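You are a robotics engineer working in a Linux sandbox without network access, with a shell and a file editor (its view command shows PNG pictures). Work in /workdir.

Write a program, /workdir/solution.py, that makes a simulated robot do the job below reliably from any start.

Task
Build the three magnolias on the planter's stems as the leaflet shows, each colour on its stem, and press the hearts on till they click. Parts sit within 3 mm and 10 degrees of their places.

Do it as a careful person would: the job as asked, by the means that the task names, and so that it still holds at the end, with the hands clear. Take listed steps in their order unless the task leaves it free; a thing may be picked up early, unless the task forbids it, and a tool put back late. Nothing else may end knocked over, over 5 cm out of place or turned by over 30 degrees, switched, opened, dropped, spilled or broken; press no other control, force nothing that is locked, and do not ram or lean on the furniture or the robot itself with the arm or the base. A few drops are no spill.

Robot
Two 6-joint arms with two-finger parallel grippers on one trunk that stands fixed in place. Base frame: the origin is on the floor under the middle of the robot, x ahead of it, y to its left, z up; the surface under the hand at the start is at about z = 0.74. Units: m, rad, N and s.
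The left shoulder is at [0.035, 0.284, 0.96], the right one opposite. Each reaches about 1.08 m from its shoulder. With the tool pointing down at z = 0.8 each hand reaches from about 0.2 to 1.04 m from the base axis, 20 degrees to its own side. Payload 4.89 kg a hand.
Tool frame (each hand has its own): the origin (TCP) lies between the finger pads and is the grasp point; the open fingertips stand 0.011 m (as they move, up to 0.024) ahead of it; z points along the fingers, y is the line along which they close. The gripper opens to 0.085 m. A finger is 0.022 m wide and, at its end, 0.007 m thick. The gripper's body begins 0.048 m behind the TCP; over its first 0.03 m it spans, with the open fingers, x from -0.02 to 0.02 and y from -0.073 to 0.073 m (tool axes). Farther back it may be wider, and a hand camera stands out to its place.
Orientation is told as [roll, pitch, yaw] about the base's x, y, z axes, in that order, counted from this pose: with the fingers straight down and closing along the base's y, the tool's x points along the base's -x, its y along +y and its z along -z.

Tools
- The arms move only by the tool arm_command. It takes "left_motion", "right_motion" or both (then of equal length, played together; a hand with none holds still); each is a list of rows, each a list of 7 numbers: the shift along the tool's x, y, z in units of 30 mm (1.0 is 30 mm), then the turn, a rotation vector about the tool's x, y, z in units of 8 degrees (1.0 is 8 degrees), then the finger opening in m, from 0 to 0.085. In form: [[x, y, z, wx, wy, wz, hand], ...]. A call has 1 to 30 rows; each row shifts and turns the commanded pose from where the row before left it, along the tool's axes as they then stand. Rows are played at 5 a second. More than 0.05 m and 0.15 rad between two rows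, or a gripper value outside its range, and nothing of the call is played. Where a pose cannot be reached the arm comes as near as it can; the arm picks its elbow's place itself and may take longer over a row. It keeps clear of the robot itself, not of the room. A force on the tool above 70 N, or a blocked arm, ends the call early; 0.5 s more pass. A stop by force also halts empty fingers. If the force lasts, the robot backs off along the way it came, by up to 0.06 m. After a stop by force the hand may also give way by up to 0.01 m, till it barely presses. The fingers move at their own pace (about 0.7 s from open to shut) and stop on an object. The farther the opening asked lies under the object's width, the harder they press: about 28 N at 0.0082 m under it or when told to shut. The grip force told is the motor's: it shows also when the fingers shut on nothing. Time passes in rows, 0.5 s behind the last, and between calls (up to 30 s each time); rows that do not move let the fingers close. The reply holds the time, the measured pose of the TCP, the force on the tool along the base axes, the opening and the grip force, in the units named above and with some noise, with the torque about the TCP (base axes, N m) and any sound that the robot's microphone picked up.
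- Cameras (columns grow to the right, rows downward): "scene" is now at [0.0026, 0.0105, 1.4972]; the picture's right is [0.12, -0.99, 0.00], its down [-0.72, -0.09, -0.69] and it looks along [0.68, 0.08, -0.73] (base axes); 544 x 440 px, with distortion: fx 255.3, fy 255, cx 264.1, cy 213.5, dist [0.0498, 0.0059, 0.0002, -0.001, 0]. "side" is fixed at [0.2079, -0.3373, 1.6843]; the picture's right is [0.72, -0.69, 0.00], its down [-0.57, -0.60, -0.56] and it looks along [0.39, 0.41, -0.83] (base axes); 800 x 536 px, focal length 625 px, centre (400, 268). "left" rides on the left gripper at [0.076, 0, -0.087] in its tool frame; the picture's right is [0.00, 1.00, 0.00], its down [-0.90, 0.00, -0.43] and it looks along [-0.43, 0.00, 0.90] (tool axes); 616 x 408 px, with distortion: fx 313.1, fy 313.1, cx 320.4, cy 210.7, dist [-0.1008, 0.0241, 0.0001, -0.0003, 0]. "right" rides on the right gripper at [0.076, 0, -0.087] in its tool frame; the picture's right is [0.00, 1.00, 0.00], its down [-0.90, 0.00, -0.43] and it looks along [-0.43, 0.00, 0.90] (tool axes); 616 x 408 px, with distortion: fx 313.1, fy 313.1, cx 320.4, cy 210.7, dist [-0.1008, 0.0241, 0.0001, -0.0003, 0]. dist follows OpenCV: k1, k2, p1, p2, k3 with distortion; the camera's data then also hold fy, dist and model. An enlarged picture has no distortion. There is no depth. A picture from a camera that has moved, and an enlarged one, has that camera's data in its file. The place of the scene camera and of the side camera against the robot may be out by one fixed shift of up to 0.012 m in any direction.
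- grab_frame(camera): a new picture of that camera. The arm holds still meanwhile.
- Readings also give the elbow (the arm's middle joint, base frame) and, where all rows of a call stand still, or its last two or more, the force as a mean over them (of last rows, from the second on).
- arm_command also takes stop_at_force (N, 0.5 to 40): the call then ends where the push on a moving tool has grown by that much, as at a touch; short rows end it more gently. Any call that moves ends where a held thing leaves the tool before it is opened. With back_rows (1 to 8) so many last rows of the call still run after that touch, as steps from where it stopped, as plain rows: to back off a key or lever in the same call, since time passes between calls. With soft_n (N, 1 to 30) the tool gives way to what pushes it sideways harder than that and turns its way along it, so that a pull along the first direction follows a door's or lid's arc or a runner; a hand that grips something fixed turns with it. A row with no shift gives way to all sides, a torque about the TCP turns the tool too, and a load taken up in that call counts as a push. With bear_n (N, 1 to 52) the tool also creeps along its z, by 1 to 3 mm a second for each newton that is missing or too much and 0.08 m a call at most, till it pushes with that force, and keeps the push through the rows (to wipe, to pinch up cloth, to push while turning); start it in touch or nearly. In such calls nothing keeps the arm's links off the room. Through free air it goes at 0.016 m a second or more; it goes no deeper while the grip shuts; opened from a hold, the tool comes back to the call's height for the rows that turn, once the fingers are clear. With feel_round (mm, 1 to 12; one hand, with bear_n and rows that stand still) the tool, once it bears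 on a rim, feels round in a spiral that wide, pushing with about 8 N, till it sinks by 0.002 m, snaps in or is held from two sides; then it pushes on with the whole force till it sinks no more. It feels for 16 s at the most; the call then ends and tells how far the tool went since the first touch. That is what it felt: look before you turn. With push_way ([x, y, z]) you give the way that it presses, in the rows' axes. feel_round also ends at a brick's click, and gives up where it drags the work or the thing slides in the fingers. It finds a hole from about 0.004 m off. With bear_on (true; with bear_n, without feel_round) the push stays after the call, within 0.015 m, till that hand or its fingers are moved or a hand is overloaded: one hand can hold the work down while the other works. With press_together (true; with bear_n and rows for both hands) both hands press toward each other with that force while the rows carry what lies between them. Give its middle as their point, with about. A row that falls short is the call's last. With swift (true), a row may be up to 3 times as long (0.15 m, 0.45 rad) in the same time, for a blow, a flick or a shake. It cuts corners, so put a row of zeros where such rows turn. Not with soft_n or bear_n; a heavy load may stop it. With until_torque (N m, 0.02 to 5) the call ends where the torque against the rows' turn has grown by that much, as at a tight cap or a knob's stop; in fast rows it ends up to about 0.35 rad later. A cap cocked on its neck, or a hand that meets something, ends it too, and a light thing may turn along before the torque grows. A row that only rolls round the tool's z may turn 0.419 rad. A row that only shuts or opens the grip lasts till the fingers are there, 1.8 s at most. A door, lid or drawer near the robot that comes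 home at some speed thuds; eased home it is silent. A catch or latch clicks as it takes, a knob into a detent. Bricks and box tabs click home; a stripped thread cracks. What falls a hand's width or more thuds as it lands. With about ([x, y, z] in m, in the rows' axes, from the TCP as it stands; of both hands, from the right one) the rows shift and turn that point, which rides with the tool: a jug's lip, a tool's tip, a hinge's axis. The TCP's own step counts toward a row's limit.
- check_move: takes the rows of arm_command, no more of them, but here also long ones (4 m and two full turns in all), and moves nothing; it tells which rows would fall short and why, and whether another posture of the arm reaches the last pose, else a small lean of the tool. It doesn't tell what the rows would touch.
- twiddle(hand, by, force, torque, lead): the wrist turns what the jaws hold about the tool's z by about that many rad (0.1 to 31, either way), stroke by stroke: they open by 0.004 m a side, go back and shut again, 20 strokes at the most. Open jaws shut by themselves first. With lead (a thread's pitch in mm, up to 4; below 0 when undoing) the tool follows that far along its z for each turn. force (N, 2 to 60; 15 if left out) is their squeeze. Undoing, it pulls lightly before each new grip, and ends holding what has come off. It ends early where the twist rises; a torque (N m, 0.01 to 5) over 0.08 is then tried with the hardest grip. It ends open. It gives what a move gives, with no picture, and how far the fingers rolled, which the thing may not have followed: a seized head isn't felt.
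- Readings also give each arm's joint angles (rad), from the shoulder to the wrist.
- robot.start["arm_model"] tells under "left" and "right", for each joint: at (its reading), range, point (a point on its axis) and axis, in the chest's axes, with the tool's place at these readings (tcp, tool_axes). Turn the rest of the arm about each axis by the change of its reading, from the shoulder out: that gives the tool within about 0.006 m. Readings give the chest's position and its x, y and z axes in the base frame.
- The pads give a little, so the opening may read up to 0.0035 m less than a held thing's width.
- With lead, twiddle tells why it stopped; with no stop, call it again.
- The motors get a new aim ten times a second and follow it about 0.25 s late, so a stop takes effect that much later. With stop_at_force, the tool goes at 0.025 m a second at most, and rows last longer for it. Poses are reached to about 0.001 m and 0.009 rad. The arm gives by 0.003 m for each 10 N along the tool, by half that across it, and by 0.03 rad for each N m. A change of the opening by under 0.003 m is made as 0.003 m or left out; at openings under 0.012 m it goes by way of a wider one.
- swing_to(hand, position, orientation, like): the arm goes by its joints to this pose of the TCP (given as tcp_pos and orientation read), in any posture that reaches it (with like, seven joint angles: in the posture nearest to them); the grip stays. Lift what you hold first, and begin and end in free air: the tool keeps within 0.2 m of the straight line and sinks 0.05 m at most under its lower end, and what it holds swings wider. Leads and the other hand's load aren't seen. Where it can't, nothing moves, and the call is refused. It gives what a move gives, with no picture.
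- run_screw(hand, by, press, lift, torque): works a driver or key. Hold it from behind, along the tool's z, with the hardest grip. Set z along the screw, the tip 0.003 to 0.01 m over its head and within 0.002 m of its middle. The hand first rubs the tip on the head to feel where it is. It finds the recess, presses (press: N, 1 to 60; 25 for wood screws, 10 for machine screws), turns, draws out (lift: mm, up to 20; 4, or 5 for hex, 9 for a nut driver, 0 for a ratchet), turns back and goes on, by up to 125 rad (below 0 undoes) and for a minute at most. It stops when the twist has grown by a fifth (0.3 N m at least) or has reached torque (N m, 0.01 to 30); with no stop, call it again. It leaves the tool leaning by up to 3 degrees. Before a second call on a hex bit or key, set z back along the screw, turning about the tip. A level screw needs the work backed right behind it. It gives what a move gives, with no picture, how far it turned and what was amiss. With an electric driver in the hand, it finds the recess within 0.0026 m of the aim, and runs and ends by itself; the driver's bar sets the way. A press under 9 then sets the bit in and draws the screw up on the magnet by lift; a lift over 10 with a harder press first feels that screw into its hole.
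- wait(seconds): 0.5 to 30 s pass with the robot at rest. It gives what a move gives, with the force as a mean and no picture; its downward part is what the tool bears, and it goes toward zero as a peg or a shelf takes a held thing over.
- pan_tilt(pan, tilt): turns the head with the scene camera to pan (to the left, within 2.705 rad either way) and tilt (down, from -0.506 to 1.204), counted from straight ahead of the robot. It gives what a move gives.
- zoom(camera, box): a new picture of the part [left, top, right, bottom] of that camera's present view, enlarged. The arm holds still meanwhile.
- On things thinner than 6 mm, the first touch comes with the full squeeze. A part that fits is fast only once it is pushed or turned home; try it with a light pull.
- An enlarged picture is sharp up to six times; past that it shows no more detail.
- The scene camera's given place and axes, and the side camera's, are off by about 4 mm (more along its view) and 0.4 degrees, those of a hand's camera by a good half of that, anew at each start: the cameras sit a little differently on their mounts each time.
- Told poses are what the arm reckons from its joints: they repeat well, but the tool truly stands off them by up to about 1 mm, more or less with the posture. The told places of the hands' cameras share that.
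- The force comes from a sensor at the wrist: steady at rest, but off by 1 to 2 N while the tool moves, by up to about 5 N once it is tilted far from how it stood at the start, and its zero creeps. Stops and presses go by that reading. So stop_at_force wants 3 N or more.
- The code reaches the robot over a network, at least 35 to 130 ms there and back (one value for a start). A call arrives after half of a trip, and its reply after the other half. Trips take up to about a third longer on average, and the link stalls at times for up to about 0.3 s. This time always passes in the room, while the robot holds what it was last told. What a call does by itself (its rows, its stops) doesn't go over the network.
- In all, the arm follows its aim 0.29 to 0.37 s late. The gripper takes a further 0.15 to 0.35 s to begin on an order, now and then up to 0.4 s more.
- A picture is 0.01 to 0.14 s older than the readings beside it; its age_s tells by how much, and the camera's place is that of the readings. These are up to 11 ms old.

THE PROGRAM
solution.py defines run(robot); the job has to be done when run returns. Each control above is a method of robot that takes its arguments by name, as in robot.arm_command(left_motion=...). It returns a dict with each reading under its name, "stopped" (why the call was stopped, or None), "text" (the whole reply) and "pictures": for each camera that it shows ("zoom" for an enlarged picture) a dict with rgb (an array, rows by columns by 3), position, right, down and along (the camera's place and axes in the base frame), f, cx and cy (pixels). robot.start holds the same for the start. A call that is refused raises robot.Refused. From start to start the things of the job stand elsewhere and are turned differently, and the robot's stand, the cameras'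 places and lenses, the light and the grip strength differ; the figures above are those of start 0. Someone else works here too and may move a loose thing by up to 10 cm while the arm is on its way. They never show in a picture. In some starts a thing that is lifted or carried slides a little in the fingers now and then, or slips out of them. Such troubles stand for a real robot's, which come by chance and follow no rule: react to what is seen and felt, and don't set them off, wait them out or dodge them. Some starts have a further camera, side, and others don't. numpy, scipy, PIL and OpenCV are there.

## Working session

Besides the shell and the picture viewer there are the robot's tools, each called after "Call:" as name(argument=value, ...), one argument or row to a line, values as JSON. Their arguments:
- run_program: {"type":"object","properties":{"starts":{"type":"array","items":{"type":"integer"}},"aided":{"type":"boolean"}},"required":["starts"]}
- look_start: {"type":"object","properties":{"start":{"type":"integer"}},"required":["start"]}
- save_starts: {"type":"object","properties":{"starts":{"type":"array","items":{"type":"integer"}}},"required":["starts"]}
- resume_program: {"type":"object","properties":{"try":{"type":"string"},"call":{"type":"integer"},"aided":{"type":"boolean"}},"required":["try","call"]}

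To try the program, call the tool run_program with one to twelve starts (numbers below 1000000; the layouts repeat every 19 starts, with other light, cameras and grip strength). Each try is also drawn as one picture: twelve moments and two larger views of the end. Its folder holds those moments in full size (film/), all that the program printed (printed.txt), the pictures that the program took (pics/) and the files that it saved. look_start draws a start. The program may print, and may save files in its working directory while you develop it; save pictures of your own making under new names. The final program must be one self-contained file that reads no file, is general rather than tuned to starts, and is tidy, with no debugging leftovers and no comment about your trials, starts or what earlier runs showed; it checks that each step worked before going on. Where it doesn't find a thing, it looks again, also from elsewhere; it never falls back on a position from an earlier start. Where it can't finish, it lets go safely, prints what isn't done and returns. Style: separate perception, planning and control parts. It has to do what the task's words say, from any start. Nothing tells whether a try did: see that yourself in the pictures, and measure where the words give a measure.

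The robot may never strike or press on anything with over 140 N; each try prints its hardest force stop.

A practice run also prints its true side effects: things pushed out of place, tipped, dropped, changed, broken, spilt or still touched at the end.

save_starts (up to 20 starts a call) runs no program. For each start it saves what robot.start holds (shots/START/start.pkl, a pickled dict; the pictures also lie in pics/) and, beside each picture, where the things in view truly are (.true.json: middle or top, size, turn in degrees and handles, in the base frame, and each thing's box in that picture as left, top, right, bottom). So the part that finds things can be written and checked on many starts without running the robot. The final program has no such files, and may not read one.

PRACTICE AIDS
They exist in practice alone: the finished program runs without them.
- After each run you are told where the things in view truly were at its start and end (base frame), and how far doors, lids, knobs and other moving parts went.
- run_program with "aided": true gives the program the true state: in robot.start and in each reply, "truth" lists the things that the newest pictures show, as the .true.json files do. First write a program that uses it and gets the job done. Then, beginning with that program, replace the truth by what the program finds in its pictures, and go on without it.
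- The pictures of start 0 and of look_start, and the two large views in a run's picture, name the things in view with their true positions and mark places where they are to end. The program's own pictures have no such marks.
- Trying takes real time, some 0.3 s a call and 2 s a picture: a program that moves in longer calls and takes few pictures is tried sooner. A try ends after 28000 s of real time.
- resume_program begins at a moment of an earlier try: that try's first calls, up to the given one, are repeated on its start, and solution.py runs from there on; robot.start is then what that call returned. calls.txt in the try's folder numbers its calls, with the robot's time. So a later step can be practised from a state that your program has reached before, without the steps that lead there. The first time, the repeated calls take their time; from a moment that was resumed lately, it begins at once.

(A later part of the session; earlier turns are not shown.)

```bash
cd /workdir && cat src/d_see*
```

```text
# ======================================================================================
# Perception: colours and shapes
# ======================================================================================

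def sample(image, pixels):
    """The image's values at (column, row) places, interpolated; zero outside."""
    places = np.clip(pixels, -9, 9999).astype(np.float32).reshape(-1, pixels.shape[-2], 2)
    return cv2.remap(image, places, None, cv2.INTER_LINEAR).reshape(pixels.shape[:-1] + image.shape[2:])


def soften(mask, sigma=0.7):
    return cv2.GaussianBlur(mask.astype(np.float32), (0, 0), sigma)


def log_colours(rgb, sigma):
    """Red and blue against green, and green itself, all as logarithms."""
    logs = np.log(cv2.GaussianBlur(rgb.astype(np.float32), (0, 0), sigma) + 4)
    return logs[..., 0] - logs[..., 1], logs[..., 2] - logs[..., 1], logs[..., 1]


def table_colour(red, blue, light, usable):
    """The table is the bluest of the large, nearly grey surfaces in a picture."""
    edges = np.linspace(-0.35, 0.35, 71)
    counts = ndimage.gaussian_filter(np.histogram2d(red[usable], blue[usable], (edges, edges))[0], 1.2)
    peaks = np.argwhere((counts == ndimage.maximum_filter(counts, 5)) & (counts >= 0.2 * counts.max()))
    tint = edges[peaks[np.argmax(peaks[:, 1] - peaks[:, 0])]] + 0.005
    table = usable & (np.hypot(red - tint[0], blue - tint[1]) < 0.03)
    return [np.median(channel[table]) if table.any() else 0.0 for channel in (red, blue, light)]


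class Picture:
    """A view whose pixels are sorted by their tint against the table's, whatever the light."""

    def __init__(self, view, fingers):
        self.view = view
        self.clear = np.ones(view.rgb.shape[:2], np.float32)
        for finger in fingers:
            self.hide(finger)
        red, blue, light = log_colours(view.rgb, 0.8)
        burnt = view.rgb.max(axis=2) > 244
        usable = (self.clear > 0) & (light > np.log(40)) & ~burnt
        red, blue, light = (c - t for c, t in zip((red, blue, light), table_colour(red, blue, light, usable)))
        strength, hue = np.hypot(red, blue), np.degrees(np.arctan2(blue, red))

        def tinted(least, first, last):
            return (strength > least) & (first < hue) & (hue < last)

        pale = (tinted(0.06, -100, -20) & (light > -0.7)) | ((light > 0.33) & (burnt | (red - blue > 0.045)))
        self.masks = {"table": (strength < 0.05) & (light > -1.5) & ~pale,
                      "green": tinted(0.22, -145, -110), "grass": tinted(0.3, -110, -93),
                      "yellow": tinted(0.38, -88, -66), "pink": tinted(0.25, -2, 38),
                      "white": pale & (strength < 0.36),
                      "cup": tinted(0.3, -88, -50), "dome": tinted(0.2, -140, -88)}
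        self.masks["heart"] = self.masks["cup"] | self.masks["dome"]
        self.soft = {name: soften(mask) for name, mask in self.masks.items()}

    def hide(self, corners):
        """Marks what a convex thing with these corners covers."""
        ahead = (corners - self.view.position) @ self.view.axes[2] > 0.02
        if ahead.sum() > 2:
            hull = cv2.convexHull(self.view.project(corners[ahead]).astype(np.int32))
            cv2.fillConvexPoly(self.clear, hull, 0)

    def read(self, colour, points):
        """How much each point shows this colour, and whether it is in plain sight."""
        pixels = self.view.project(points)
        return sample(self.soft[colour], pixels), sample(self.clear, pixels)

    def contrast(self, colour, inner, outer):
        """For pairs of points: how much more the inner ones show the colour, and which count."""
        (inside, seen), (outside, also_seen) = self.read(colour, inner), self.read(colour, outer)
        return inside - outside, seen * also_seen


def weighted(values, weights, least=1e-6):
    """Weighted mean along the last axis; it fades where the weights add up to less than least."""
    return np.sum(values * weights, -1) / np.maximum(np.sum(weights, -1), least)


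def best_of(score, guesses):
    scores = np.concatenate([score(guesses[i:i + 500]) for i in range(0, len(guesses), 500)])
    return guesses[np.argmax(scores)], float(scores.max())


def grid(*ranges):
    return np.stack(np.meshgrid(*ranges, indexing="ij"), -1).reshape(-1, len(ranges))


def climb(score, start, steps, rounds=5):
    """Closes in on the best score by ever finer grids. The score takes many guesses at once."""
    pattern = grid(*[np.arange(-2, 3) if len(steps) < 4 else np.arange(-1, 2)] * len(steps))
    pattern = pattern[np.argsort(np.sum(pattern ** 2, 1), kind="stable")]
    best, value = np.asarray(start, float), 0.0
    for k in range(rounds):
        best, value = best_of(score, best + pattern * np.asarray(steps) * (0.5 if len(steps) < 4 else 0.75) ** k)
    return best, value


def stood(points, sites, height=TABLE):
    """The points of a shape, set up at each of many sites (x, y, turn)."""
    origins = np.c_[sites[:, :2], np.full(len(sites), height)]
    return points @ turn_about_z(sites[:, 2]).transpose(0, 2, 1) + origins[:, None]


def petal_outline(kind, count=14):
    """Points on a ring's outer edge, with their level normals."""
    half_width, skew, bluntness, rise, curl = kind.petal
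    t = np.linspace(0.12, 0.999, 400)
    edge = np.c_[6 * MM + (kind.radius - 6 * MM) * t, half_width * np.sin(np.pi * t ** skew) ** bluntness,
                 2 * MM + rise * t ** curl]
    overlapped = np.flatnonzero(np.arctan2(edge[:, 1], edge[:, 0]) > 0.88 * np.pi / kind.petals)
    edge = edge[overlapped.max(initial=0):]
    tangent = np.gradient(edge, axis=0)
    length = np.cumsum(np.linalg.norm(tangent[:, :2], axis=1))
    chosen = np.searchsorted(length, (np.arange(count) + 0.5) / count * length[-1])
    half = np.stack([edge, unit(np.cross(UP, tangent))])[:, chosen]
    petal = np.concatenate([half, half * (1, -1, 1)], axis=1)
    return np.concatenate([petal @ turn_about_z(2 * np.pi * k / kind.petals).T for k in range(kind.petals)], axis=1)


def turned_solid(profile, count=32):
    """Points and normals of a solid of revolution; a profile row is height, radius, normal's slope."""
    rows = grid(np.arange(len(profile)), np.arange(count))
    height, radius, slope = np.array(profile, float)[rows[:, 0]].T
    outward = turn_about_z(2 * np.pi * (rows[:, 1] + rows[:, 0] % 2 / 2) / count)[:, :, 0]
    return (outward * radius[:, None] * MM + np.outer(height * MM, UP),
            outward * np.cos(slope * DEG)[:, None] + np.outer(np.sin(slope * DEG), UP))


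OUTLINES = {kind: petal_outline(kind) for kind in (LEAF, LARGE, SMALL)}
HEART_SHAPE = turned_solid([(0, 3.5, -88), (0, 7, -80), (0, 7, -55), (0, 7, -30), (1, 7.1, -5), (4, 7.4, -5),
                            (7, 7.7, -5), (10, 8, -5), (13, 8, 0), (15, 7.7, 14), (17, 6.9, 28),
                            (19, 5.6, 43), (20.7, 3.8, 60), (21.7, 1.8, 77)], 24)
PIN_TIP = turned_solid([(-1.2, 2.55, 0), (0, 1.3, 90)], 90)[0]


def fit_ring(picture, kind, colour, near):
    """The ring of this kind and colour that best fits the picture near a place."""
    edge, normal = OUTLINES[kind]
    inner, outer = (np.concatenate([edge + side * d * normal for d in (1.8 * MM, 4 * MM)]) for side in (-1, 1))

    def score(sites):
        contrast, seen = picture.contrast(colour, stood(inner, sites), stood(outer, sites))
        return weighted(contrast, seen, 0.7 * len(inner))

    shifts = np.arange(-10, 11, 5) * MM
    start, _ = best_of(score, grid(near[0] + shifts, near[1] + shifts, np.arange(0, 360 / kind.petals, 10) * DEG))
    (x, y, turn), match = climb(score, start, (2 * MM, 2 * MM, 3 * DEG), 4)
    return Part(kind, colour, np.array([x, y, TABLE]), turn_about_z(turn), match)


def heart_frames(sites, upright):
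    """Feet and axes of hearts that stand or lie with their middles over the sites."""
    axes = turn_about_z(sites[:, 2])
    if not upright:
        axes = axes @ Rotation.from_rotvec([0, np.pi / 2, 0]).as_matrix()
    middles = np.c_[sites[:, :2], np.full(len(sites), TABLE + (HEART.height / 2 if upright else HEART.radius))]
    return middles - axes[:, :, 2] * HEART.height / 2, axes


def fit_heart(picture, near):
    """The heart, lying or standing, that best fits the picture near a place."""
    shape, normal = HEART_SHAPE
    view = picture.view
    across = max(0.6 * MM, 1.5 / view.scale_at(near))
    is_cup, is_dome = shape[:, 2] < CUP_HEIGHT - MM, shape[:, 2] > CUP_HEIGHT + MM

    def score(sites, upright):
        feet, axes = heart_frames(sites, upright)
        points, normals = shape @ axes.transpose(0, 2, 1) + feet[:, None], normal @ axes.transpose(0, 2, 1)
        facing = np.sum(normals * unit(view.position - points), -1)
        contrast, seen = picture.contrast("heart", points - across * normals, points + across * normals)
        outline = weighted(contrast * seen, np.exp(-(facing / 0.17) ** 2))
        cup, dome = (weighted(picture.read(colour, points)[0], np.maximum(facing - 0.05, 0) * where)
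                     for colour, where in (("cup", is_cup), ("dome", is_dome)))
        return (2 * outline + dome + cup) / 4

    fits = []
    for upright, turns in ((False, np.arange(0, 360, 20) * DEG), (True, [0.0])):
        scorer = partial(score, upright=upright)
        shifts = np.arange(-2, 3, 2) * MM
        start, _ = best_of(scorer, grid(near[0] + shifts, near[1] + shifts, turns))
        site, match = climb(scorer, start, (MM, MM, 0 if upright else 7 * DEG), 4)
        feet, axes = heart_frames(site[None], upright)
        fits.append(Part(HEART, "heart", feet[0], axes[0], match))
    return max(fits, key=lambda part: part.match)


def blobs(picture, colour, join):
    """The patches of a colour, each as its place on the table and the area that it covers."""
    view = picture.view
    mask = (picture.masks[colour] & (picture.clear > 0)).astype(np.uint8)
    mask = cv2.morphologyEx(mask, cv2.MORPH_OPEN, np.ones((3, 3), np.uint8))
    count, labels = cv2.connectedComponents(cv2.dilate(mask, np.ones((join, join), np.uint8)))
    for label, box in enumerate(ndimage.find_objects(labels), 1):
        rows, columns = np.nonzero((labels[box] == label) & (mask[box] > 0))
        pixel = columns.mean() + box[1].start, rows.mean() + box[0].start
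        if view.ray(pixel)[2] < -0.6:
            place = view.on_level(pixel, TABLE + 0.01)
            yield place, len(rows) / view.scale_at(place) ** 2


def find_parts(picture, kinds=STEPS):
    """The loose parts of these kinds in a picture."""
    found = []
    view = picture.view
    join = int(0.014 * view.focal[0] / (view.position[2] - TABLE)) | 1
    for colour in ("green", "pink", "white", "yellow"):
        sorts = [kind for kind in ((LEAF,) if colour == "green" else (LARGE, SMALL)) if kind in kinds]
        for place, area in blobs(picture, colour, join if colour == "green" else 1) if sorts else ():
            fits = [fit_ring(picture, kind, colour, place) for kind in sorts if 0.4 < area / kind.radius ** 2 < 5]
            found += sorted((fit for fit in fits if fit.match > 0.55), key=lambda fit: -fit.match)[:1]
    if HEART in kinds:
        for place, area in blobs(picture, "heart", 1):
            if 1.2e-4 < area < 7e-4 and all(spacing(place, ring.foot) > ring.kind.radius / 2 for ring in found):
                found += [fit for fit in [fit_heart(picture, place)] if fit.match > 0.72]
    return found


def locate(view, points, normals, guess, within):
    """Slides a shape's edges level round a guess till they lie on edges in the picture.

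    Returns the place and how strong those edges are.
    """
    def strength(shifts, image, across):
        placed = points + np.c_[guess[:2] + shifts, np.full(len(shifts), guess[2])][:, None]
        inner, outer = view.project(placed - across * normals), view.project(placed + across * normals)
        step = sample(image, inner) - sample(image, outer)
        edges = np.log1p(np.hypot(step[..., 0], step[..., 1]) / 0.05) + 0.4 * np.log1p(abs(step[..., 2]) / 0.08)
        return np.mean(edges * (view.inside(inner) & view.inside(outer)), -1)

    def scorer(across):
        image = np.dstack(log_colours(view.rgb, max(1.2, 0.6 * across * view.scale_at(guess))))
        return partial(strength, image=image, across=across)

    shifts = np.arange(-within, within, 0.3 * MM)
    start, _ = best_of(scorer(0.3 * MM), grid(shifts, shifts))
    shift, edges = climb(scorer(0.15 * MM), start, (0.15 * MM, 0.15 * MM), 4)
    return guess + np.r_[shift, 0], edges


def locate_hub(view, guess, within):
    """The middle of the top of a ring's hub."""
    outward = turn_about_z(np.arange(40) * 9 * DEG)[:, :, 0]
    return locate(view, np.r_[outward * HUB_RADIUS, outward * BORE_RADIUS], np.r_[outward, outward], guess, within)


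def locate_pin(view, guess, within):
    """The tip of a stem's pin, by its outline."""
    ray = unit(guess - view.position)
    side = unit(np.cross(ray, UP))
    angles = np.linspace(-80, 80, 25) * DEG
    round_tip = np.outer(np.cos(angles), np.cross(side, ray)) + np.outer(np.sin(angles), side)
    way, depth = grid([-1, 1], np.linspace(1.5, 7, 12) * MM).T
    flanks = np.outer(way, side)
    points = np.r_[PIN_TIP[np.argmax(PIN_TIP @ round_tip.T, 0)], flanks * PIN_RADIUS - np.outer(depth, UP)]
    return locate(view, points, np.r_[round_tip, flanks], guess, within)


def meeting_point(views, places):
    """Where the sight lines from the views through the places meet, and how far they miss it."""
    rays = [unit(place - view.position) for view, place in zip(views, places)]
    across = [np.eye(3) - np.outer(ray, ray) for ray in rays]
    point = np.linalg.solve(sum(across), sum(a @ place for a, place in zip(across, places)))
    return point, max(np.linalg.norm(a @ (place - point)) for a, place in zip(across, places))


def camera_error(views, places, tools):
    """How far a hand's camera sits off its told place, in the tool's frame, and the misfit left.

    The places are where one point of known height appears from several turns of the tool.
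    """
    rows, values = [], []
    for view, place, axes in zip(views, places, tools):
        ray = unit(place - view.position)
        across = np.eye(3) - np.outer(ray, ray)
        rows.append(np.c_[across[:, :2], -across @ axes])
        values.append(across[:, :2] @ place[:2])
    rows, values = np.concatenate(rows), np.concatenate(values)
    solution = np.linalg.lstsq(rows, values, rcond=None)[0]
    return solution[2:], abs(rows @ solution - values).max()
```

```bash
cd /workdir && cat src/g_ctl* src/h_job*
```

```text
# ======================================================================================
# Control
# ======================================================================================

TOUCH = 4.0             # N: a touch that ends a careful move
PRESS = 18.0            # N: the push that clicks a heart home


class Mishap(Exception):
    """A step did not go as planned."""


class Arm:
    """Moves one arm, works its fingers and takes pictures with its camera."""

    def __init__(self, robot, name):
        self.robot, self.name, self.reply = robot, name, robot.start
        self.reach = Reach(robot.start["arm_model"][name], np.array(robot.start["chest position"]))
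        self.aim = np.zeros(6)
        self.aim = self.pose
        self.opening = WIDE_OPEN
        self.camera_error = np.zeros(3)
        self.lens = robot.start["pictures"][name]
        view, tool = View(self.lens), tool_axes(self.aim)
        self.mount = (view.position - self.aim[:3]) @ tool, view.axes @ tool

    @property
    def pose(self):
        axes = Rotation.from_euler("xyz", self.reply[self.name + "_orientation"]).as_matrix() @ FINGERS_DOWN
        return pose_of(np.array(self.reply[self.name + "_tcp_pos"]), axes, self.aim[5])

    @property
    def gap(self):
        return self.reply[self.name + "_finger_gap"]

    @property
    def holds_something(self):
        return self.opening == 0 and self.gap > 0.004

    @property
    def heard_click(self):
        return any(line.startswith("heard") and ("snap" in line or "click" in line)
                   for line in self.reply["text"].splitlines())

    def play(self, poses, **options):
        """Goes through poses, one for each row. False if the robot stopped on the way."""
        for first in range(0, len(poses), 30):
            path = np.array([self.aim, *poses[first:first + 30]])
            axes = tool_axes(path)
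            shifts = np.einsum("nij,ni->nj", axes[:-1], np.diff(path[:, :3], axis=0))
            turns = Rotation.from_matrix(axes[:-1].transpose(0, 2, 1) @ axes[1:]).as_rotvec()
            rows = np.c_[shifts / 0.03, turns / (8 * DEG), np.full(len(shifts), self.opening)]
            self.reply = self.robot.arm_command(**{self.name + "_motion": rows.tolist()}, **options)
            self.aim = path[-1]
            if self.reply["stopped"]:
                passed = between(path, 0.2 * MM, 0.2 * DEG)
                self.aim = passed[np.argmin(np.linalg.norm((passed - self.pose) * (1, 1, 1, 0.1, 0.1, 0.1), axis=1))]
                return False
        return True

    def off_aim(self):
        """How far the tool stands from its aim, a turn counted at the length of the tool."""
        return np.linalg.norm((self.pose - self.aim) * (1, 1, 1, 0.15, 0.15, 0.15))

    def travel(self, waypoints, opening=None):
        """Moves through free air, with a short rest at each corner."""
        self.opening = self.opening if opening is None else opening
        for attempt in range(3):
            corners = [self.aim, *waypoints[-1 if attempt else 0:]]
            poses = [pose for a, b in zip(corners[:-1], corners[1:]) for pose in (*between([a, b], 0.045, 7.5 * DEG), b)]
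            if not self.play(poses):
                self.aim = self.pose
                raise Mishap(f"the {self.name} arm was stopped: {self.reply['stopped']}")
            arrived = self.off_aim() < 2.5 * MM
            self.aim = self.aim + (self.pose - self.aim) * (0.15 if arrived else 1)
            if arrived:
                return
        raise Mishap(f"the {self.name} arm did not get where it was sent")

    def rise(self, height):
        """Lifts the tool straight up."""
        self.play(between([self.aim, shifted(self.aim, UP * height)], 0.015, 1))

    def lower(self, height, slow_from, force=TOUCH):
        """Lowers the TCP to a height, slowly from another on. True if it touched something."""
        levels = [max(height, min(slow_from, self.aim[2])), height]
        corner, end = (np.r_[self.aim[:2], level, self.aim[3:]] for level in levels)
        return not self.play([*between([self.aim, corner], 5 * MM, 1), *between([corner, end], 1.2 * MM, 1)],
                             stop_at_force=force)

    def set_fingers(self, opening):
        self.opening = opening
        self.play([self.aim, self.aim])

    def trim(self, in_tool, target):
        """Brings a point of the tool right over a target.

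        The joints move in steps, the wrist's being the finest at the tool, so the wrist does it.
        """
        for _ in range(3):
            pose = self.pose
            error = (target - pose[:3] - tool_axes(pose) @ in_tool) * (1, 1, 0)
            if np.linalg.norm(error) < 0.35 * MM:
                return
            axes = tool_axes(self.aim)
            wrist = np.array([0, 0, -self.reach.tool_length])
            lever = axes @ (in_tool - wrist)
            turned = Rotation.from_rotvec(np.cross(UP, error) / lever[2]).as_matrix() @ axes
            self.play([pose_of(self.aim[:3] + (axes - turned) @ wrist, turned, self.aim[5])])

    def feel_for_hole(self, force):
        """Bears down and feels round till what the fingers hold sinks onto a pin."""
        self.play([self.aim, self.aim], bear_n=force, feel_round=4, push_way=(-UP @ tool_axes(self.aim)).tolist())
        self.aim = self.pose

    def shot(self):
        """A whole picture from the hand."""
        picture = self.robot.grab_frame(camera=self.name)["pictures"][self.name]
        view = View(picture, tool_axes(self.pose) @ self.camera_error)
        return Picture(view, finger_hulls(self.pose, np.clip(self.gap, 0, WIDE_OPEN)))

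    def close_up(self, point, times=6.0):
        """An enlarged view of a point."""
        pose, tool = self.pose, tool_axes(self.pose)
        right, down, along = self.mount[1] @ tool.T
        whole = View({**self.lens, "position": pose[:3] + tool @ self.mount[0],
                      "right": right, "down": down, "along": along}, tool @ self.camera_error)
        half = whole.size / times / 2
        middle = np.clip(whole.project(point), half, whole.size - half)
        reply = self.robot.zoom(camera=self.name, box=[*(middle - half).tolist(), *(middle + half).tolist()])
        return View(reply["pictures"]["zoom"], tool @ self.camera_error)


def grasp(arm, part, grip):
    """From over a part, takes it and lifts it. Returns how it sits in the hand."""
    pose = grip.pose_for(part.foot, part.axes, arm.reach)
    if arm.lower(pose[2], pose[2] + 2.5 * MM) and arm.pose[2] > pose[2] + 2 * MM:
        raise Mishap(f"the fingers met something over the {part.kind.name}")
    arm.set_fingers(0)
    if not 0.012 < arm.gap < (0.018 if part.upright else 0.027):
        arm.set_fingers(grip.opening)
        raise Mishap(f"the fingers did not get hold of the {part.kind.name}")
    held = Grip.of(part, arm.pose, grip.opening)
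    middle = held.foot + held.axes[:, 2] * part.kind.height / 2
    arm.rise(PICK_LIFT)
    return replace(held, foot=held.foot - middle * (0, 1, 0))


def set_down(arm, grip, pose):
    """From over a place on the table, stands the held part there and lets go."""
    arm.lower(pose[2] - 3 * MM, pose[2] + 4 * MM, TOUCH - 1)
    if arm.pose[2] > pose[2] + 8 * MM:
        raise Mishap(f"something is in the way of the {grip.kind.name}")
    let_go(arm, grip, PICK_LIFT)


def let_go(arm, grip, lift):
    arm.rise(0.4 * MM)
    arm.set_fingers(grip.opening)
    arm.rise(lift)


def foot_height(arm, grip):
    return (arm.pose[:3] + tool_axes(arm.pose) @ grip.foot)[2]


def thread(arm, grip, tip, seat_height):
    """From just over a pin, slides the held ring down it to its seat."""
    def lower_foot(height, slow_from, force=TOUCH):
        above = arm.aim[2] - (arm.aim[:3] + tool_axes(arm.aim) @ grip.foot)[2]
        return arm.lower(height + above, slow_from + above, force)

    for force in (TOUCH, 2 * TOUCH):
        if not lower_foot(tip[2] - 5 * MM, tip[2] + 5 * MM, force):
            break
    else:
        arm.feel_for_hole(2 * TOUCH)
    if foot_height(arm, grip) > tip[2] - 2 * MM:
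        raise Mishap(f"the {grip.kind.name} did not find its pin")
    for force in (TOUCH, 1.5 * TOUCH, 2.5 * TOUCH):
        touched = lower_foot(seat_height - 3 * MM, seat_height + 2 * MM, force)
        if foot_height(arm, grip) < seat_height + 1.5 * MM:
            if touched:
                return
            break
    raise Mishap(f"the {grip.kind.name} did not come to rest on its seat")


def press_home(arm, grip, tip, seat_height):
    """From just over a pin, presses the held heart onto it till it clicks."""
    above = arm.aim[2] - (arm.aim[:3] + tool_axes(arm.aim) @ grip.foot)[2]
    for force in (PRESS, 1.5 * PRESS):
        arm.lower(seat_height + above - force * 0.3 * MM - MM, tip[2] + above + 5 * MM, force)
        if arm.heard_click:
            return
        if foot_height(arm, grip) > tip[2] - 2 * MM:
            arm.rise(2 * MM)
            arm.feel_for_hole(PRESS)
            if arm.heard_click:
                return
    raise Mishap("the heart did not click")


# ======================================================================================
# The job
# ======================================================================================

LOOK_DISTANCE = 0.07
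SURVEY_HEIGHT = TABLE + 0.36
REST = {"left": (0.45, 0.57), "right": (0.45, -0.57)}
SURVEY = (("right", (0.52, -0.18), 0), ("right", (0.79, -0.18), 0), ("left", (0.52, 0.52), 0),
          ("left", (0.79, 0.52), 0), ("left", (0.79, 0.18), 0), ("left", (0.52, 0.18), 0))
WIDER_SURVEY = (("right", (0.75, -0.45), 0), ("right", (0.5, -0.4), -60), ("right", (0.72, -0.02), 90),
                ("left", (0.86, 0.3), -90), ("left", (0.66, 0.75), 0), ("left", (0.42, 0.15), 0))
MOVES_PER_PART = 12


class Job:
    def __init__(self, robot):
        self.arms = {name: Arm(robot, name) for name in ("left", "right")}
        self.resting = set()
        self.scene = self.planner = None
        self.held = None        # (arm, part, grip) while a hand carries a part

    # ---- getting about

    def go(self, arm, goal, opening=None, without=None):
        """Brings a hand to a pose by a free way, with the other arm out of it."""
        for other in self.arms.values():
            if other is not arm:
                self.rest(other)
        self.move_alone(arm, goal, opening, without)
        self.resting.discard(arm)

    def move_alone(self, arm, goal, opening=None, without=None):
        way = [arm.aim, goal]
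        if self.scene:
            load, without = (self.held[2].spheres(), self.held[1]) if self.held else (None, without)
            widest = np.clip(max(arm.gap, opening or 0), 0.015, WIDE_OPEN)
            way = self.planner.route(arm.name, arm.aim, goal, widest, load, without)
            if way is None:
                raise Mishap(f"there is no free way for the {arm.name} arm")
        arm.travel(way[1:], opening)

    def rest(self, arm):
        if arm not in self.resting:
            self.move_alone(arm, np.array([*REST[arm.name], SURVEY_HEIGHT, 0, 0, 0]))
            self.resting.add(arm)

    def go_to_look(self, arm, pose, without=None):
        """Opens the hand wide only on arrival, unless there is room for it all the way."""
        try:
            self.go(arm, pose, WIDE_OPEN, without)
        except Mishap:
            if arm.reply["stopped"]:
                raise
            self.go(arm, pose, None, without)
            arm.set_fingers(WIDE_OPEN)

    # ---- looking

    def survey(self, stations):
        """Pictures of the table from high above, each with the arm that took it."""
        shots = []
        for name, (x, y), yaw in stations:
            arm = self.arms[name]
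            self.go_to_look(arm, np.array([x, y, SURVEY_HEIGHT, 0, 0, yaw * DEG]))
            shots.append((arm, tool_axes(arm.pose), arm.shot()))
        return shots

    def take_stock(self, pictures):
        """Makes the scene anew from pictures. False if they do not show the planter."""
        built = self.scene.built if self.scene else set()
        planter = find_planter(pictures, self.scene.planter if built else None)
        if planter is None:
            return False
        scene = Scene(planter, find_leaflet(pictures, planter), built=built)
        pictures = [scene.mask_fixtures(picture) for picture in pictures]
        seen = merged([part for picture in pictures for part in find_parts(picture)])
        for kind in STEPS:
            scene.parts += [part for part in seen if part.kind is kind][:len(STEMS)]
        scene.map_table(pictures)
        self.scene = scene
        self.planner = Planner(scene, {name: arm.reach for name, arm in self.arms.items()})
        return True

    def look_round(self):
        """Surveys the table, from more places if something is missing."""
        shots = self.survey(SURVEY)
        if not self.take_stock([shot[2] for shot in shots]) or len(self.scene.parts) + len(self.scene.built) < 12:
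            shots += self.survey(WIDER_SURVEY)
            if not self.take_stock([shot[2] for shot in shots]):
                raise Mishap("the planter is not to be seen")
        return shots

    def look_at(self, arm, part, like):
        """Looks at a loose part from close by and notes where it is. False if it has moved."""
        before = part.middle, part.turn, part.upright
        for distance in (LOOK_DISTANCE, 0.22):
            poses = self.planner.look_poses(arm.name, part.middle, distance, like, without=part)
            if poses is None:
                continue
            self.go_to_look(arm, poses[0])
            others = [other for other in self.scene.parts if other is not part]
            found = [seen for seen in find_parts(self.scene.mask_fixtures(arm.shot()), (part.kind,))
                     if seen.colour == part.colour and all(spacing(seen.middle, o.middle) > 0.015 for o in others)]
            if found:
                seen = min(found, key=lambda seen: spacing(seen.middle, part.middle))
                break
        else:
            self.scene.parts.remove(part)
            raise Mishap(f"the {part.kind.name} is not where it was")
        near = distance == LOOK_DISTANCE and spacing(seen.middle, before[0]) < 0.015
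        if near and part.kind is HEART:
            seen = fit_heart(Picture(arm.close_up(seen.middle, 3.0), []), seen.middle)
        elif near:
            seen.foot = locate_hub(arm.close_up(seen.foot + UP * HUB_HEIGHT), seen.foot + UP * HUB_HEIGHT,
                                   4 * MM)[0] - UP * HUB_HEIGHT
        period = 2 * np.pi / max(part.kind.petals, 1)
        turned = 0.0 if part.kind is HEART and seen.upright else wrap(seen.turn - before[1], period)
        part.axes = turn_about_z(turned) @ part.axes if seen.upright == before[2] else seen.axes
        part.foot = seen.foot
        return near and seen.upright == before[2] and abs(turned) < 12 * DEG

    def calibrate(self, arm):
        """Measures how the hand's camera really sits, by looking at one hub from several sides."""
        def stations(ring):
            bearing = arm.reach.bearing(ring.foot)
            return np.array([pose_at(ring.foot + UP * HUB_HEIGHT, bearing + turn * DEG, 0, (0, shift, LOOK_DISTANCE))
                             for turn, shift in ((-70, 0), (70, -0.03), (70, 0.03))])

        def suits(ring):
            return Obstacles(self.scene).clearance(arm.reach, stations(ring), WIDE_OPEN).min() > 0.015

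        for _ in range(4):
            rings = [part for part in self.scene.parts if part.kind in (LEAF, LARGE) and suits(part)]
            if not rings:
                return
            ring = min(rings, key=lambda part: (part.colour == "white", spacing(part.foot, self.scene.seat(LEAF, STEMS[1]))))
            try:
                if not self.look_at(arm, ring, stations(ring)[0]):
                    continue
                views, places, tools = [], [], []
                for pose in stations(ring):
                    self.go_to_look(arm, pose)
                    views.append(arm.close_up(ring.foot + UP * HUB_HEIGHT))
                    places.append(locate_hub(views[-1], ring.foot + UP * HUB_HEIGHT, 11 * MM)[0])
                    tools.append(tool_axes(arm.pose))
            except Mishap as mishap:
                self.recover(mishap)
                continue
            error, misfit = camera_error(views, places, tools)
            if misfit < 0.4 * MM and np.linalg.norm(error) < 0.012:
                arm.camera_error = arm.camera_error + error
                return

    def measure_pin(self, arm, stem, like):
        """The tip of a stem's pin, from two close looks."""
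        for within in (5 * MM, 12 * MM):
            guess = self.scene.seat(LEAF, stem) + UP * PIN_LENGTH
            poses = self.planner.look_poses(arm.name, guess, LOOK_DISTANCE, like, (-0.025, 0.025), stem)
            if poses is None:
                break
            views = []
            for pose in poses:
                self.go_to_look(arm, pose)
                views.append(arm.close_up(guess))
            places, edges = zip(*(locate_pin(view, guess, within) for view in views))
            tip, miss = meeting_point(views, places)
            if miss < 0.3 * MM and abs(tip[2] - stem.top) < 2.5 * MM and min(edges) > 1.2:
                planter = self.scene.planter
                self.scene.planter = replace(planter, x=planter.x + tip[0] - guess[0], y=planter.y + tip[1] - guess[1])
                return tip
        self.look_round()
        raise Mishap(f"the pin of the {stem.colour} flower's stem was not made out")

    # ---- handling

    def carry_out(self, part, move):
        """Makes a move, unless a last look shows that it has to be planned again."""
        arm, grip, stem = self.arms[move.arm], move.grip, move.stem
        tip = stem and self.measure_pin(arm, stem, grip.pose_for(move.foot, move.axes, arm.reach))
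        if not self.look_at(arm, part, grip.pose_for(part.foot, part.axes, arm.reach)):
            return
        over = shifted(grip.pose_for(part.foot, part.axes, arm.reach), UP * PICK_LIFT)
        self.go(arm, over, grip.opening, part)
        self.held = arm, part, grip
        grip = grasp(arm, part, grip)
        self.held = arm, part, grip
        if stem:
            self.mount(arm, part, grip, stem, tip, move.axes)
        else:
            self.put_down(arm, part, grip, move.foot, move.axes)

    def carry_to(self, arm, pose):
        if arm.holds_something:
            self.go(arm, pose)
        if not arm.holds_something:
            raise Mishap("the part has left the fingers")

    def put_down(self, arm, part, grip, foot, axes):
        pose = grip.pose_for(foot, axes, arm.reach)
        self.carry_to(arm, shifted(pose, UP * PICK_LIFT))
        set_down(arm, grip, pose)
        part.foot, part.axes, self.held = foot, axes, None

    def mount(self, arm, part, grip, stem, tip, axes):
        """Brings the held part to its seat on a stem and lets go."""
        kind = part.kind
        self.carry_to(arm, grip.pose_for(tip + UP * STEM_LIFT, axes, arm.reach))
        arm.close_up(tip + UP * (STEM_LIFT + 0.008), 2.0)  # DEV
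        near = grip.pose_for(tip + UP * 4 * MM, axes, arm.reach)
        arm.lower(near[2], near[2])
        arm.trim(grip.foot, tip)
        seat_height = tip[2] - PIN_LENGTH + kind.seat
        (press_home if kind is HEART else thread)(arm, grip, tip, seat_height)
        let_go(arm, grip, tip[2] - seat_height + STEM_LIFT + 0.01)
        self.held = None
        self.scene.parts.remove(part)
        self.scene.built.add((kind, stem))
        arm.set_fingers(WIDE_OPEN)  # DEV
        arm.close_up(tip - UP * 0.02, 1.8)  # DEV

    def recover(self, mishap):
        """After a mishap: frees the hand, and sets down what it still holds."""
        print(f"Trying again: {mishap}.")
        if self.held:
            arm, part, grip = self.held
            if not arm.holds_something:
                self.held = None
                if arm.opening == 0:
                    self.scene.parts.remove(part)
            on_stem = any(spacing(arm.aim, self.scene.seat(LEAF, stem)) < 0.03 for stem in STEMS)
            arm.rise(PIN_LENGTH + STEM_LIFT if on_stem and arm.aim[2] < TABLE + 0.26 else 0.02)
            if self.held:
                move = self.planner.put_away(arm.name, part, grip)
                self.put_down(arm, part, grip, move.foot, move.axes)

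    def part_for(self, kind, stem):
        """The loose part that is to go on a stem next; the table is searched if none is known."""
        for searched in (False, True):
            parts = [part for part in self.scene.parts
                     if part.kind is kind and (kind in (LEAF, HEART) or part.colour == stem.colour)]
            if parts:
                return min(parts, key=lambda part: (not part.upright, spacing(part.foot, self.scene.seat(kind, stem))))
            if not searched:
                self.look_round()
        return None

    def build(self, kind, stem):
        """Gets one part onto its stem. False if that cannot be done."""
        for _ in range(MOVES_PER_PART):
            try:
                part = self.part_for(kind, stem)
                move = part and self.planner.next_move(part, stem)
                if move is None:
                    return False
                self.carry_out(part, move)
            except Mishap as mishap:
                self.recover(mishap)
            if (kind, stem) in self.scene.built:
                return True
        return False

    def clear_round_planter(self):
        """Moves aside the parts that the flowers would be in the way of later."""
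        for _ in range(8):
            part = next((p for p in self.scene.parts if p.kind is not LEAF and self.planner.is_hemmed_in(p)), None)
            move = part and self.planner.move_aside(part)
            if move is None:
                return
            try:
                self.carry_out(part, move)
            except Mishap as mishap:
                self.recover(mishap)

    def do(self):
        shots = self.look_round()
        for arm in self.arms.values():
            self.calibrate(arm)
        for arm, tool, picture in shots:
            picture.view.position += tool @ arm.camera_error
        self.scene.planter = fit_planter([shot[2] for shot in shots], astuple(self.scene.planter))[0]
        self.clear_round_planter()
        for kind in STEPS:
            for stem in STEMS:
                if not self.build(kind, stem):
                    return

    def finish(self):
        """Takes the hands away and tells what is not done."""
        for arm in self.arms.values():
            try:
                self.rest(arm)
            except Mishap as mishap:
                print(f"The {arm.name} arm stays where it is: {mishap}.")
        built = self.scene.built if self.scene else ()
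        missing = [f"{kind.name} of the {stem.colour} flower" for kind in STEPS for stem in STEMS
                   if (kind, stem) not in built]
        print("Not done: " + ", ".join(missing) + "." if missing else "All three magnolias are built.")


def run(robot):
    job = Job(robot)
    try:
        job.do()
    except (Mishap, robot.Refused) as trouble:
        print(f"Giving up: {trouble}.")
    job.finish()
```

```bash
cd /workdir && cat src/d_survey* src/e0_body* src/e_kin*
```

```text
# ======================================================================================
# Perception: the whole table
# ======================================================================================

CELL = 0.01
CELLS = grid(np.arange(0.2, 1.35, CELL), np.arange(-0.8, 1.1, CELL)).reshape(-1, 190, 2)


def cells_at(height):
    return np.dstack([CELLS, np.full(CELLS.shape[:2], height)])


def box_corners(size):
    return grid([-0.5, 0.5], [-0.5, 0.5], [0.0, 1.0]) * size


def leaflet_corners():
    """Its frame stands in the middle of the sheet's lower edge, with y pointing to the back."""
    section = [(0, 0), (LEAFLET_HEIGHT * np.tan(LEAFLET_LEAN), LEAFLET_HEIGHT), (LEAFLET_DEPTH, 0)]
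    return np.array([(side * LEAFLET_WIDTH / 2, y, z) for side in (-1, 1) for y, z in section])


def contrast_in(pictures, colour, inner, outer, least):
    """How much more the inner points show a colour than the outer ones, over all pictures."""
    contrasts, seen = zip(*(picture.contrast(colour, inner, outer) for picture in pictures))
    return weighted(np.concatenate(contrasts, -1), np.concatenate(seen, -1), least)


def times_seen(pictures, colour, points):
    """In how many pictures each point shows a colour, and in how many it is in sight."""
    shown, seen = np.array([picture.read(colour, points) for picture in pictures]).transpose(1, 0, 2, 3)
    return np.sum((shown > 0.6) & (seen > 0.9), 0), np.sum(seen > 0.9, 0)


def fit_planter(pictures, start):
    """The site near start where the planter's grass fits the pictures best, and how well."""
    long, short = np.linspace(-0.48, 0.48, 25), np.linspace(-0.35, 0.35, 8)
    edge = np.r_[grid(long, [-0.5, 0.5], [1.0]), grid([-0.5, 0.5], short, [1.0])] * GRASS_SIZE
    normal = np.r_[grid(0 * long, [-1, 1], [0]), grid([-1, 1], 0 * short, [0])]
    inner, outer = (np.concatenate([edge + side * d * normal for d in (2 * MM, 6 * MM)]) for side in (-1, 1))
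    site, match = climb(lambda sites: contrast_in(pictures, "grass", stood(inner, sites), stood(outer, sites),
                                                  len(inner) / 2), start, (4 * MM, 4 * MM, 2 * DEG), 6)
    return Site(*site), match


def find_planter(pictures, before=None):
    """The planter, or None. Its ends are told apart by the stems' heights, or by how it stood before."""
    shown, seen = times_seen(pictures, "grass", cells_at(TABLE + GRASS_SIZE[2]))
    grass = ndimage.binary_opening(shown > 0.3 * seen, np.ones((3, 3)))
    labels, count = ndimage.label(ndimage.binary_dilation(grass, iterations=4))
    if count == 0:
        return None
    patch = CELLS[grass & (labels == np.argmax(np.bincount(labels[grass])))]
    length = np.linalg.eigh(np.cov(patch.T))[1][:, 1]
    site, match = fit_planter(pictures, (*patch.mean(0), np.arctan2(length[1], length[0])))
    if match < 0.25:
        return None
    short, _, medium = STEMS
    heights = np.linspace(short.top + 4 * MM, medium.top - 4 * MM, 8) - TABLE

    def medium_pin_shown(turned):
        total = 0.0
        for picture in pictures:
            pin = turned.point(grid([medium.along], [0.0], heights))
            aside = unit(np.cross(pin - picture.view.position, UP))[:, None] * MM
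            shown = [picture.read("green", pin[:, None] + aside * np.arange(a, b)[:, None])[0].max(1)
                     for a, b in ((-4, 5), (-14, -8), (9, 15))]
            total += np.sum(np.maximum(shown[0] - np.maximum(shown[1], shown[2]), 0))
        return total

    ways = site, Site(site.x, site.y, wrap(site.turn + np.pi))
    return max(ways, key=lambda way: np.cos(way.turn - before.turn) if before else medium_pin_shown(way))


def find_leaflet(pictures, planter):
    """The leaflet's stand nearest to the planter, found where its sheet meets the table, or None."""
    lower = grid(np.linspace(-0.48, 0.48, 20) * LEAFLET_WIDTH, [0.0], [0.0])
    up_sheet = np.array([0, np.tan(LEAFLET_LEAN), 1])
    sides = np.array([(side * LEAFLET_WIDTH / 2, 0, 0) + up_sheet * z
                      for side in (-1, 1) for z in np.linspace(0.01, 0.08, 6)])
    inward = np.r_[np.tile(unit(up_sheet), (len(lower), 1)), -np.sign(sides) * (1, 0, 0)]
    outward = np.r_[np.tile((0, -1, 0), (len(lower), 1)), -inward[len(lower):]]
    edge = np.r_[lower, sides]

    def score(sites, offsets):
        inner, outer = (stood(np.concatenate([edge + d * way for d in offsets]), sites) for way in (inward, outward))
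        readings = [(p.read("white", inner), p.read("table", outer)) for p in pictures]
        agree = np.concatenate([paper[0] * table[0] for paper, table in readings], -1)
        seen = np.concatenate([paper[1] * table[1] for paper, table in readings], -1)
        return weighted(agree, seen, inner.shape[1])

    guesses = grid(planter.x + np.arange(0.04, 0.42, 0.015), planter.y + np.arange(-0.2, 0.21, 0.025),
                   np.arange(-115, -64, 5) * DEG)
    start, _ = best_of(partial(score, offsets=[12 * MM]), guesses)
    site, match = climb(partial(score, offsets=np.array([2, 5, 12]) * MM), start, (5 * MM, 10 * MM, 2 * DEG))
    return Site(*site) if match > 0.3 else None


def merged(parts):
    """One part for each place where some were seen: the one that fitted best."""
    kept = []
    for part in sorted(parts, key=lambda part: (part.kind is HEART, -part.match)):
        if all(spacing(part.middle, other.middle) > 0.6 * max(part.kind.radius, other.kind.radius) + 8 * MM
               for other in kept):
            kept.append(part)
    return kept


@dataclass
class Scene:
    """What is known of the table."""
    planter: Site
    leaflet: Site
    parts: list = field(default_factory=list)       # the loose ones
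    built: set = field(default_factory=set)         # (kind, stem) of the others
    usable: np.ndarray = None       # cells where the table is bare but for loose parts
    clutter: np.ndarray = None      # for each cell and height, how far off unknown things are

    def mask_fixtures(self, picture):
        """The picture without the printed and the mirrored parts, and without the built ones."""
        picture = copy(picture)
        picture.clear = picture.clear.copy()
        picture.hide(self.planter.point(box_corners(PLANTER_SIZE + (4 * MM, 4 * MM, 0))))
        if self.leaflet:
            picture.hide(self.leaflet.point(leaflet_corners()))
        circle = turn_about_z(np.arange(12) * 30 * DEG)[:, :, 0]
        for kind, stem in self.built:
            foot = self.seat(kind, stem)
            picture.hide(np.r_[foot + circle * kind.radius, foot + circle * kind.radius + UP * kind.height])
        return picture

    def seat(self, kind, stem):
        """Where the foot of a part belongs on a stem."""
        return self.planter.point((stem.along, 0, stem.collar + kind.seat - TABLE))

    def turn_on(self, kind, stem):
        return self.planter.turn + kind.turns[stem.index] * DEG

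    def map_table(self, pictures):
        """Finds the bare table, and bounds the height of whatever else stands on it."""
        cells = cells_at(TABLE)
        bare = times_seen(pictures, "table", cells)[0] > 0
        for part in self.parts:
            bare |= np.linalg.norm(CELLS - part.middle[:2], axis=2) < part.kind.radius + 0.02
        labels, _ = ndimage.label(ndimage.binary_opening(bare, np.ones((2, 2))))
        self.usable = labels == 1 + np.argmax(np.bincount(labels.ravel(), minlength=2)[1:])
        top = np.zeros(bare.shape, np.uint8)
        cv2.fillConvexPoly(top, cv2.convexHull(np.argwhere(self.usable)[:, ::-1].astype(np.int32)), 1)
        known = np.all(abs(self.planter.local(cells)[..., :2]) < PLANTER_SIZE[:2] / 2 + 0.05, axis=-1)
        if self.leaflet:
            x, y = self.leaflet.local(cells)[..., :2].transpose(2, 0, 1)
            known |= (abs(x) < LEAFLET_WIDTH / 2 + 0.02) & (y > -0.02)
        standing = ndimage.binary_opening(ndimage.binary_erosion(top, iterations=2) & ~bare & ~known, np.ones((2, 2)))
        empty = np.ones(bare.shape + (45,), bool)
        empty[0, 0, 0] = False
        for level in range(0, 14 if self.leaflet else 28, 2):
            empty[standing, level:level + 3] = False
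            standing &= times_seen(pictures, "table", cells_at(TABLE + (level + 2) * CELL))[0] == 0
        self.clutter = (ndimage.distance_transform_edt(empty) - 1) * CELL


# ======================================================================================
# Planning
# ======================================================================================

FINGERTIP, FINGER_WIDTH, WIDE_OPEN = 24.3 * MM, 22 * MM, 0.085
CAMERA = np.array([0.076, 0.0, -0.087])
LEAST_ROOM, TRAVEL_ROOM, AMPLE_ROOM = 2 * MM, 20 * MM, 25 * MM
PICK_LIFT, STEM_LIFT = 45 * MM, 20 * MM
DETOUR_COST = 4.0
ALL_BUILT = {(kind, stem) for kind in STEPS for stem in STEMS}


def finger_spheres(opening):
    """Rows (x, y, z, radius), in the tool's frame, of spheres along the finger on the +y side."""
    half, pivot = opening / 2, np.array([0.0306, -0.0836])
    swing = np.arccos((half - 0.0049) / 0.0571)
    joint = pivot + 0.0571 * heading(swing)[:2]
    knuckle = pivot + 0.0318 * heading(swing - 56.2 * DEG)[:2]
    end = joint[1] + 0.0515
    chain = [(half + 0.0035, end - 0.005, 0.006), (half + 0.004, end - 0.018, 0.007), (half + 0.007, end - 0.032, 0.008),
             (half + 0.014, end - 0.044, 0.009)]
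    chain += [(*(joint + share * (knuckle - joint)), 0.009) for share in np.linspace(0, 1, 4)]
    chain += [(joint[0] - 0.022, joint[1] - 0.008, 0.013)]
    return np.array([(x, y, z, radius) for y, z, radius in chain for x in (-0.0065, 0.0065)])


def hand_spheres(opening):
    """Centres, in the tool's frame, and radii of spheres that cover the hand and its camera."""
    finger = finger_spheres(opening)
    body = [(0, -0.017, -0.085, 0.031), (0, 0.017, -0.085, 0.031), (0, 0, -0.115, 0.042), (0, 0, -0.15, 0.042),
            (0, 0, -0.19, 0.046), (0.079, 0, -0.095, 0.024), (0.05, 0, -0.112, 0.018), (-0.043, 0, -0.102, 0.025)]
    spheres = np.r_[finger, finger * (1, -1, 1, 1), body]
    return spheres[:, :3], spheres[:, 3]


def finger_hulls(pose, opening):
    """For each finger, points whose hull holds it."""
    spheres = finger_spheres(opening)
    corners = (spheres[:, None, :3] + spheres[:, None, 3:] * grid(*[(-0.9, 0.9)] * 3)).reshape(-1, 3)
    return [corners * (1, side, 1) @ tool_axes(pose).T + pose[:3] for side in (-1, 1)]
class Reach:
    """One arm's inverse kinematics, in the elbow-up posture that it starts in."""

    ELBOW_RESERVE = 5 * MM
    WRIST_RANGE = 166 * DEG

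    def __init__(self, model, chest):
        points, side = np.array(model["point"]) + chest, np.array(model["axis"][1])
        planar = points - np.outer(points @ side, side)
        tcp, fingers = np.array(model["tcp"]) + chest, np.array(model["tool_axes"][2])
        self.shoulder = np.r_[points[0, :2], points[1, 2]]
        self.upper_arm = np.linalg.norm(planar[3] - planar[1])
        self.forearm = np.linalg.norm(planar[4] - planar[3])
        self.offset = (points[5] - points[0]) @ side
        self.wrist_link = abs((points[6] - points[5]) @ model["axis"][5])
        self.tool_length = (tcp - points[5]) @ fingers

    def bearing(self, points):
        """Heading of the arm's plane when the wrist is over these points."""
        level = np.asarray(points)[..., :2] - self.shoulder[:2]
        radius = np.maximum(np.linalg.norm(level, axis=-1), 2 * abs(self.offset))
        return np.arctan2(level[..., 1], level[..., 0]) - np.arcsin(self.offset / radius)

    def solve(self, poses, axes):
        """For many poses: the reach to spare (below zero: out of reach), and the joints' places."""
        fingers = axes[:, :, 2]
        wrist = poses[:, :3] - self.tool_length * fingers
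        bearing = self.bearing(wrist)
        side = np.stack([-np.sin(bearing), np.cos(bearing), 0 * bearing], 1)
        link = unit(np.cross(fingers, side))
        knuckle = wrist - self.wrist_link * link
        forearm_end = knuckle - self.offset * side
        span = np.linalg.norm(forearm_end - self.shoulder, axis=1)
        along = (forearm_end - self.shoulder) / span[:, None]
        ahead = (span ** 2 + self.upper_arm ** 2 - self.forearm ** 2) / (2 * span)
        rise = np.sqrt(np.maximum(self.upper_arm ** 2 - ahead ** 2, 0))
        elbow = self.shoulder + ahead[:, None] * along + rise[:, None] * np.cross(along, side)
        roll = np.arctan2(-np.sum(axes[:, :, 1] * link, 1), -np.sum(axes[:, :, 0] * link, 1))
        roll = poses[:, 5] - bearing + wrap(roll - poses[:, 5] + bearing)
        usable = (abs(roll) < self.WRIST_RANGE) & (abs(np.sum(fingers * side, 1)) < 0.85) & (span > 0.28)
        spare = np.where(usable, self.upper_arm + self.forearm - self.ELBOW_RESERVE - span, -1.0)
        return spare, (wrist, knuckle, forearm_end, elbow)
```

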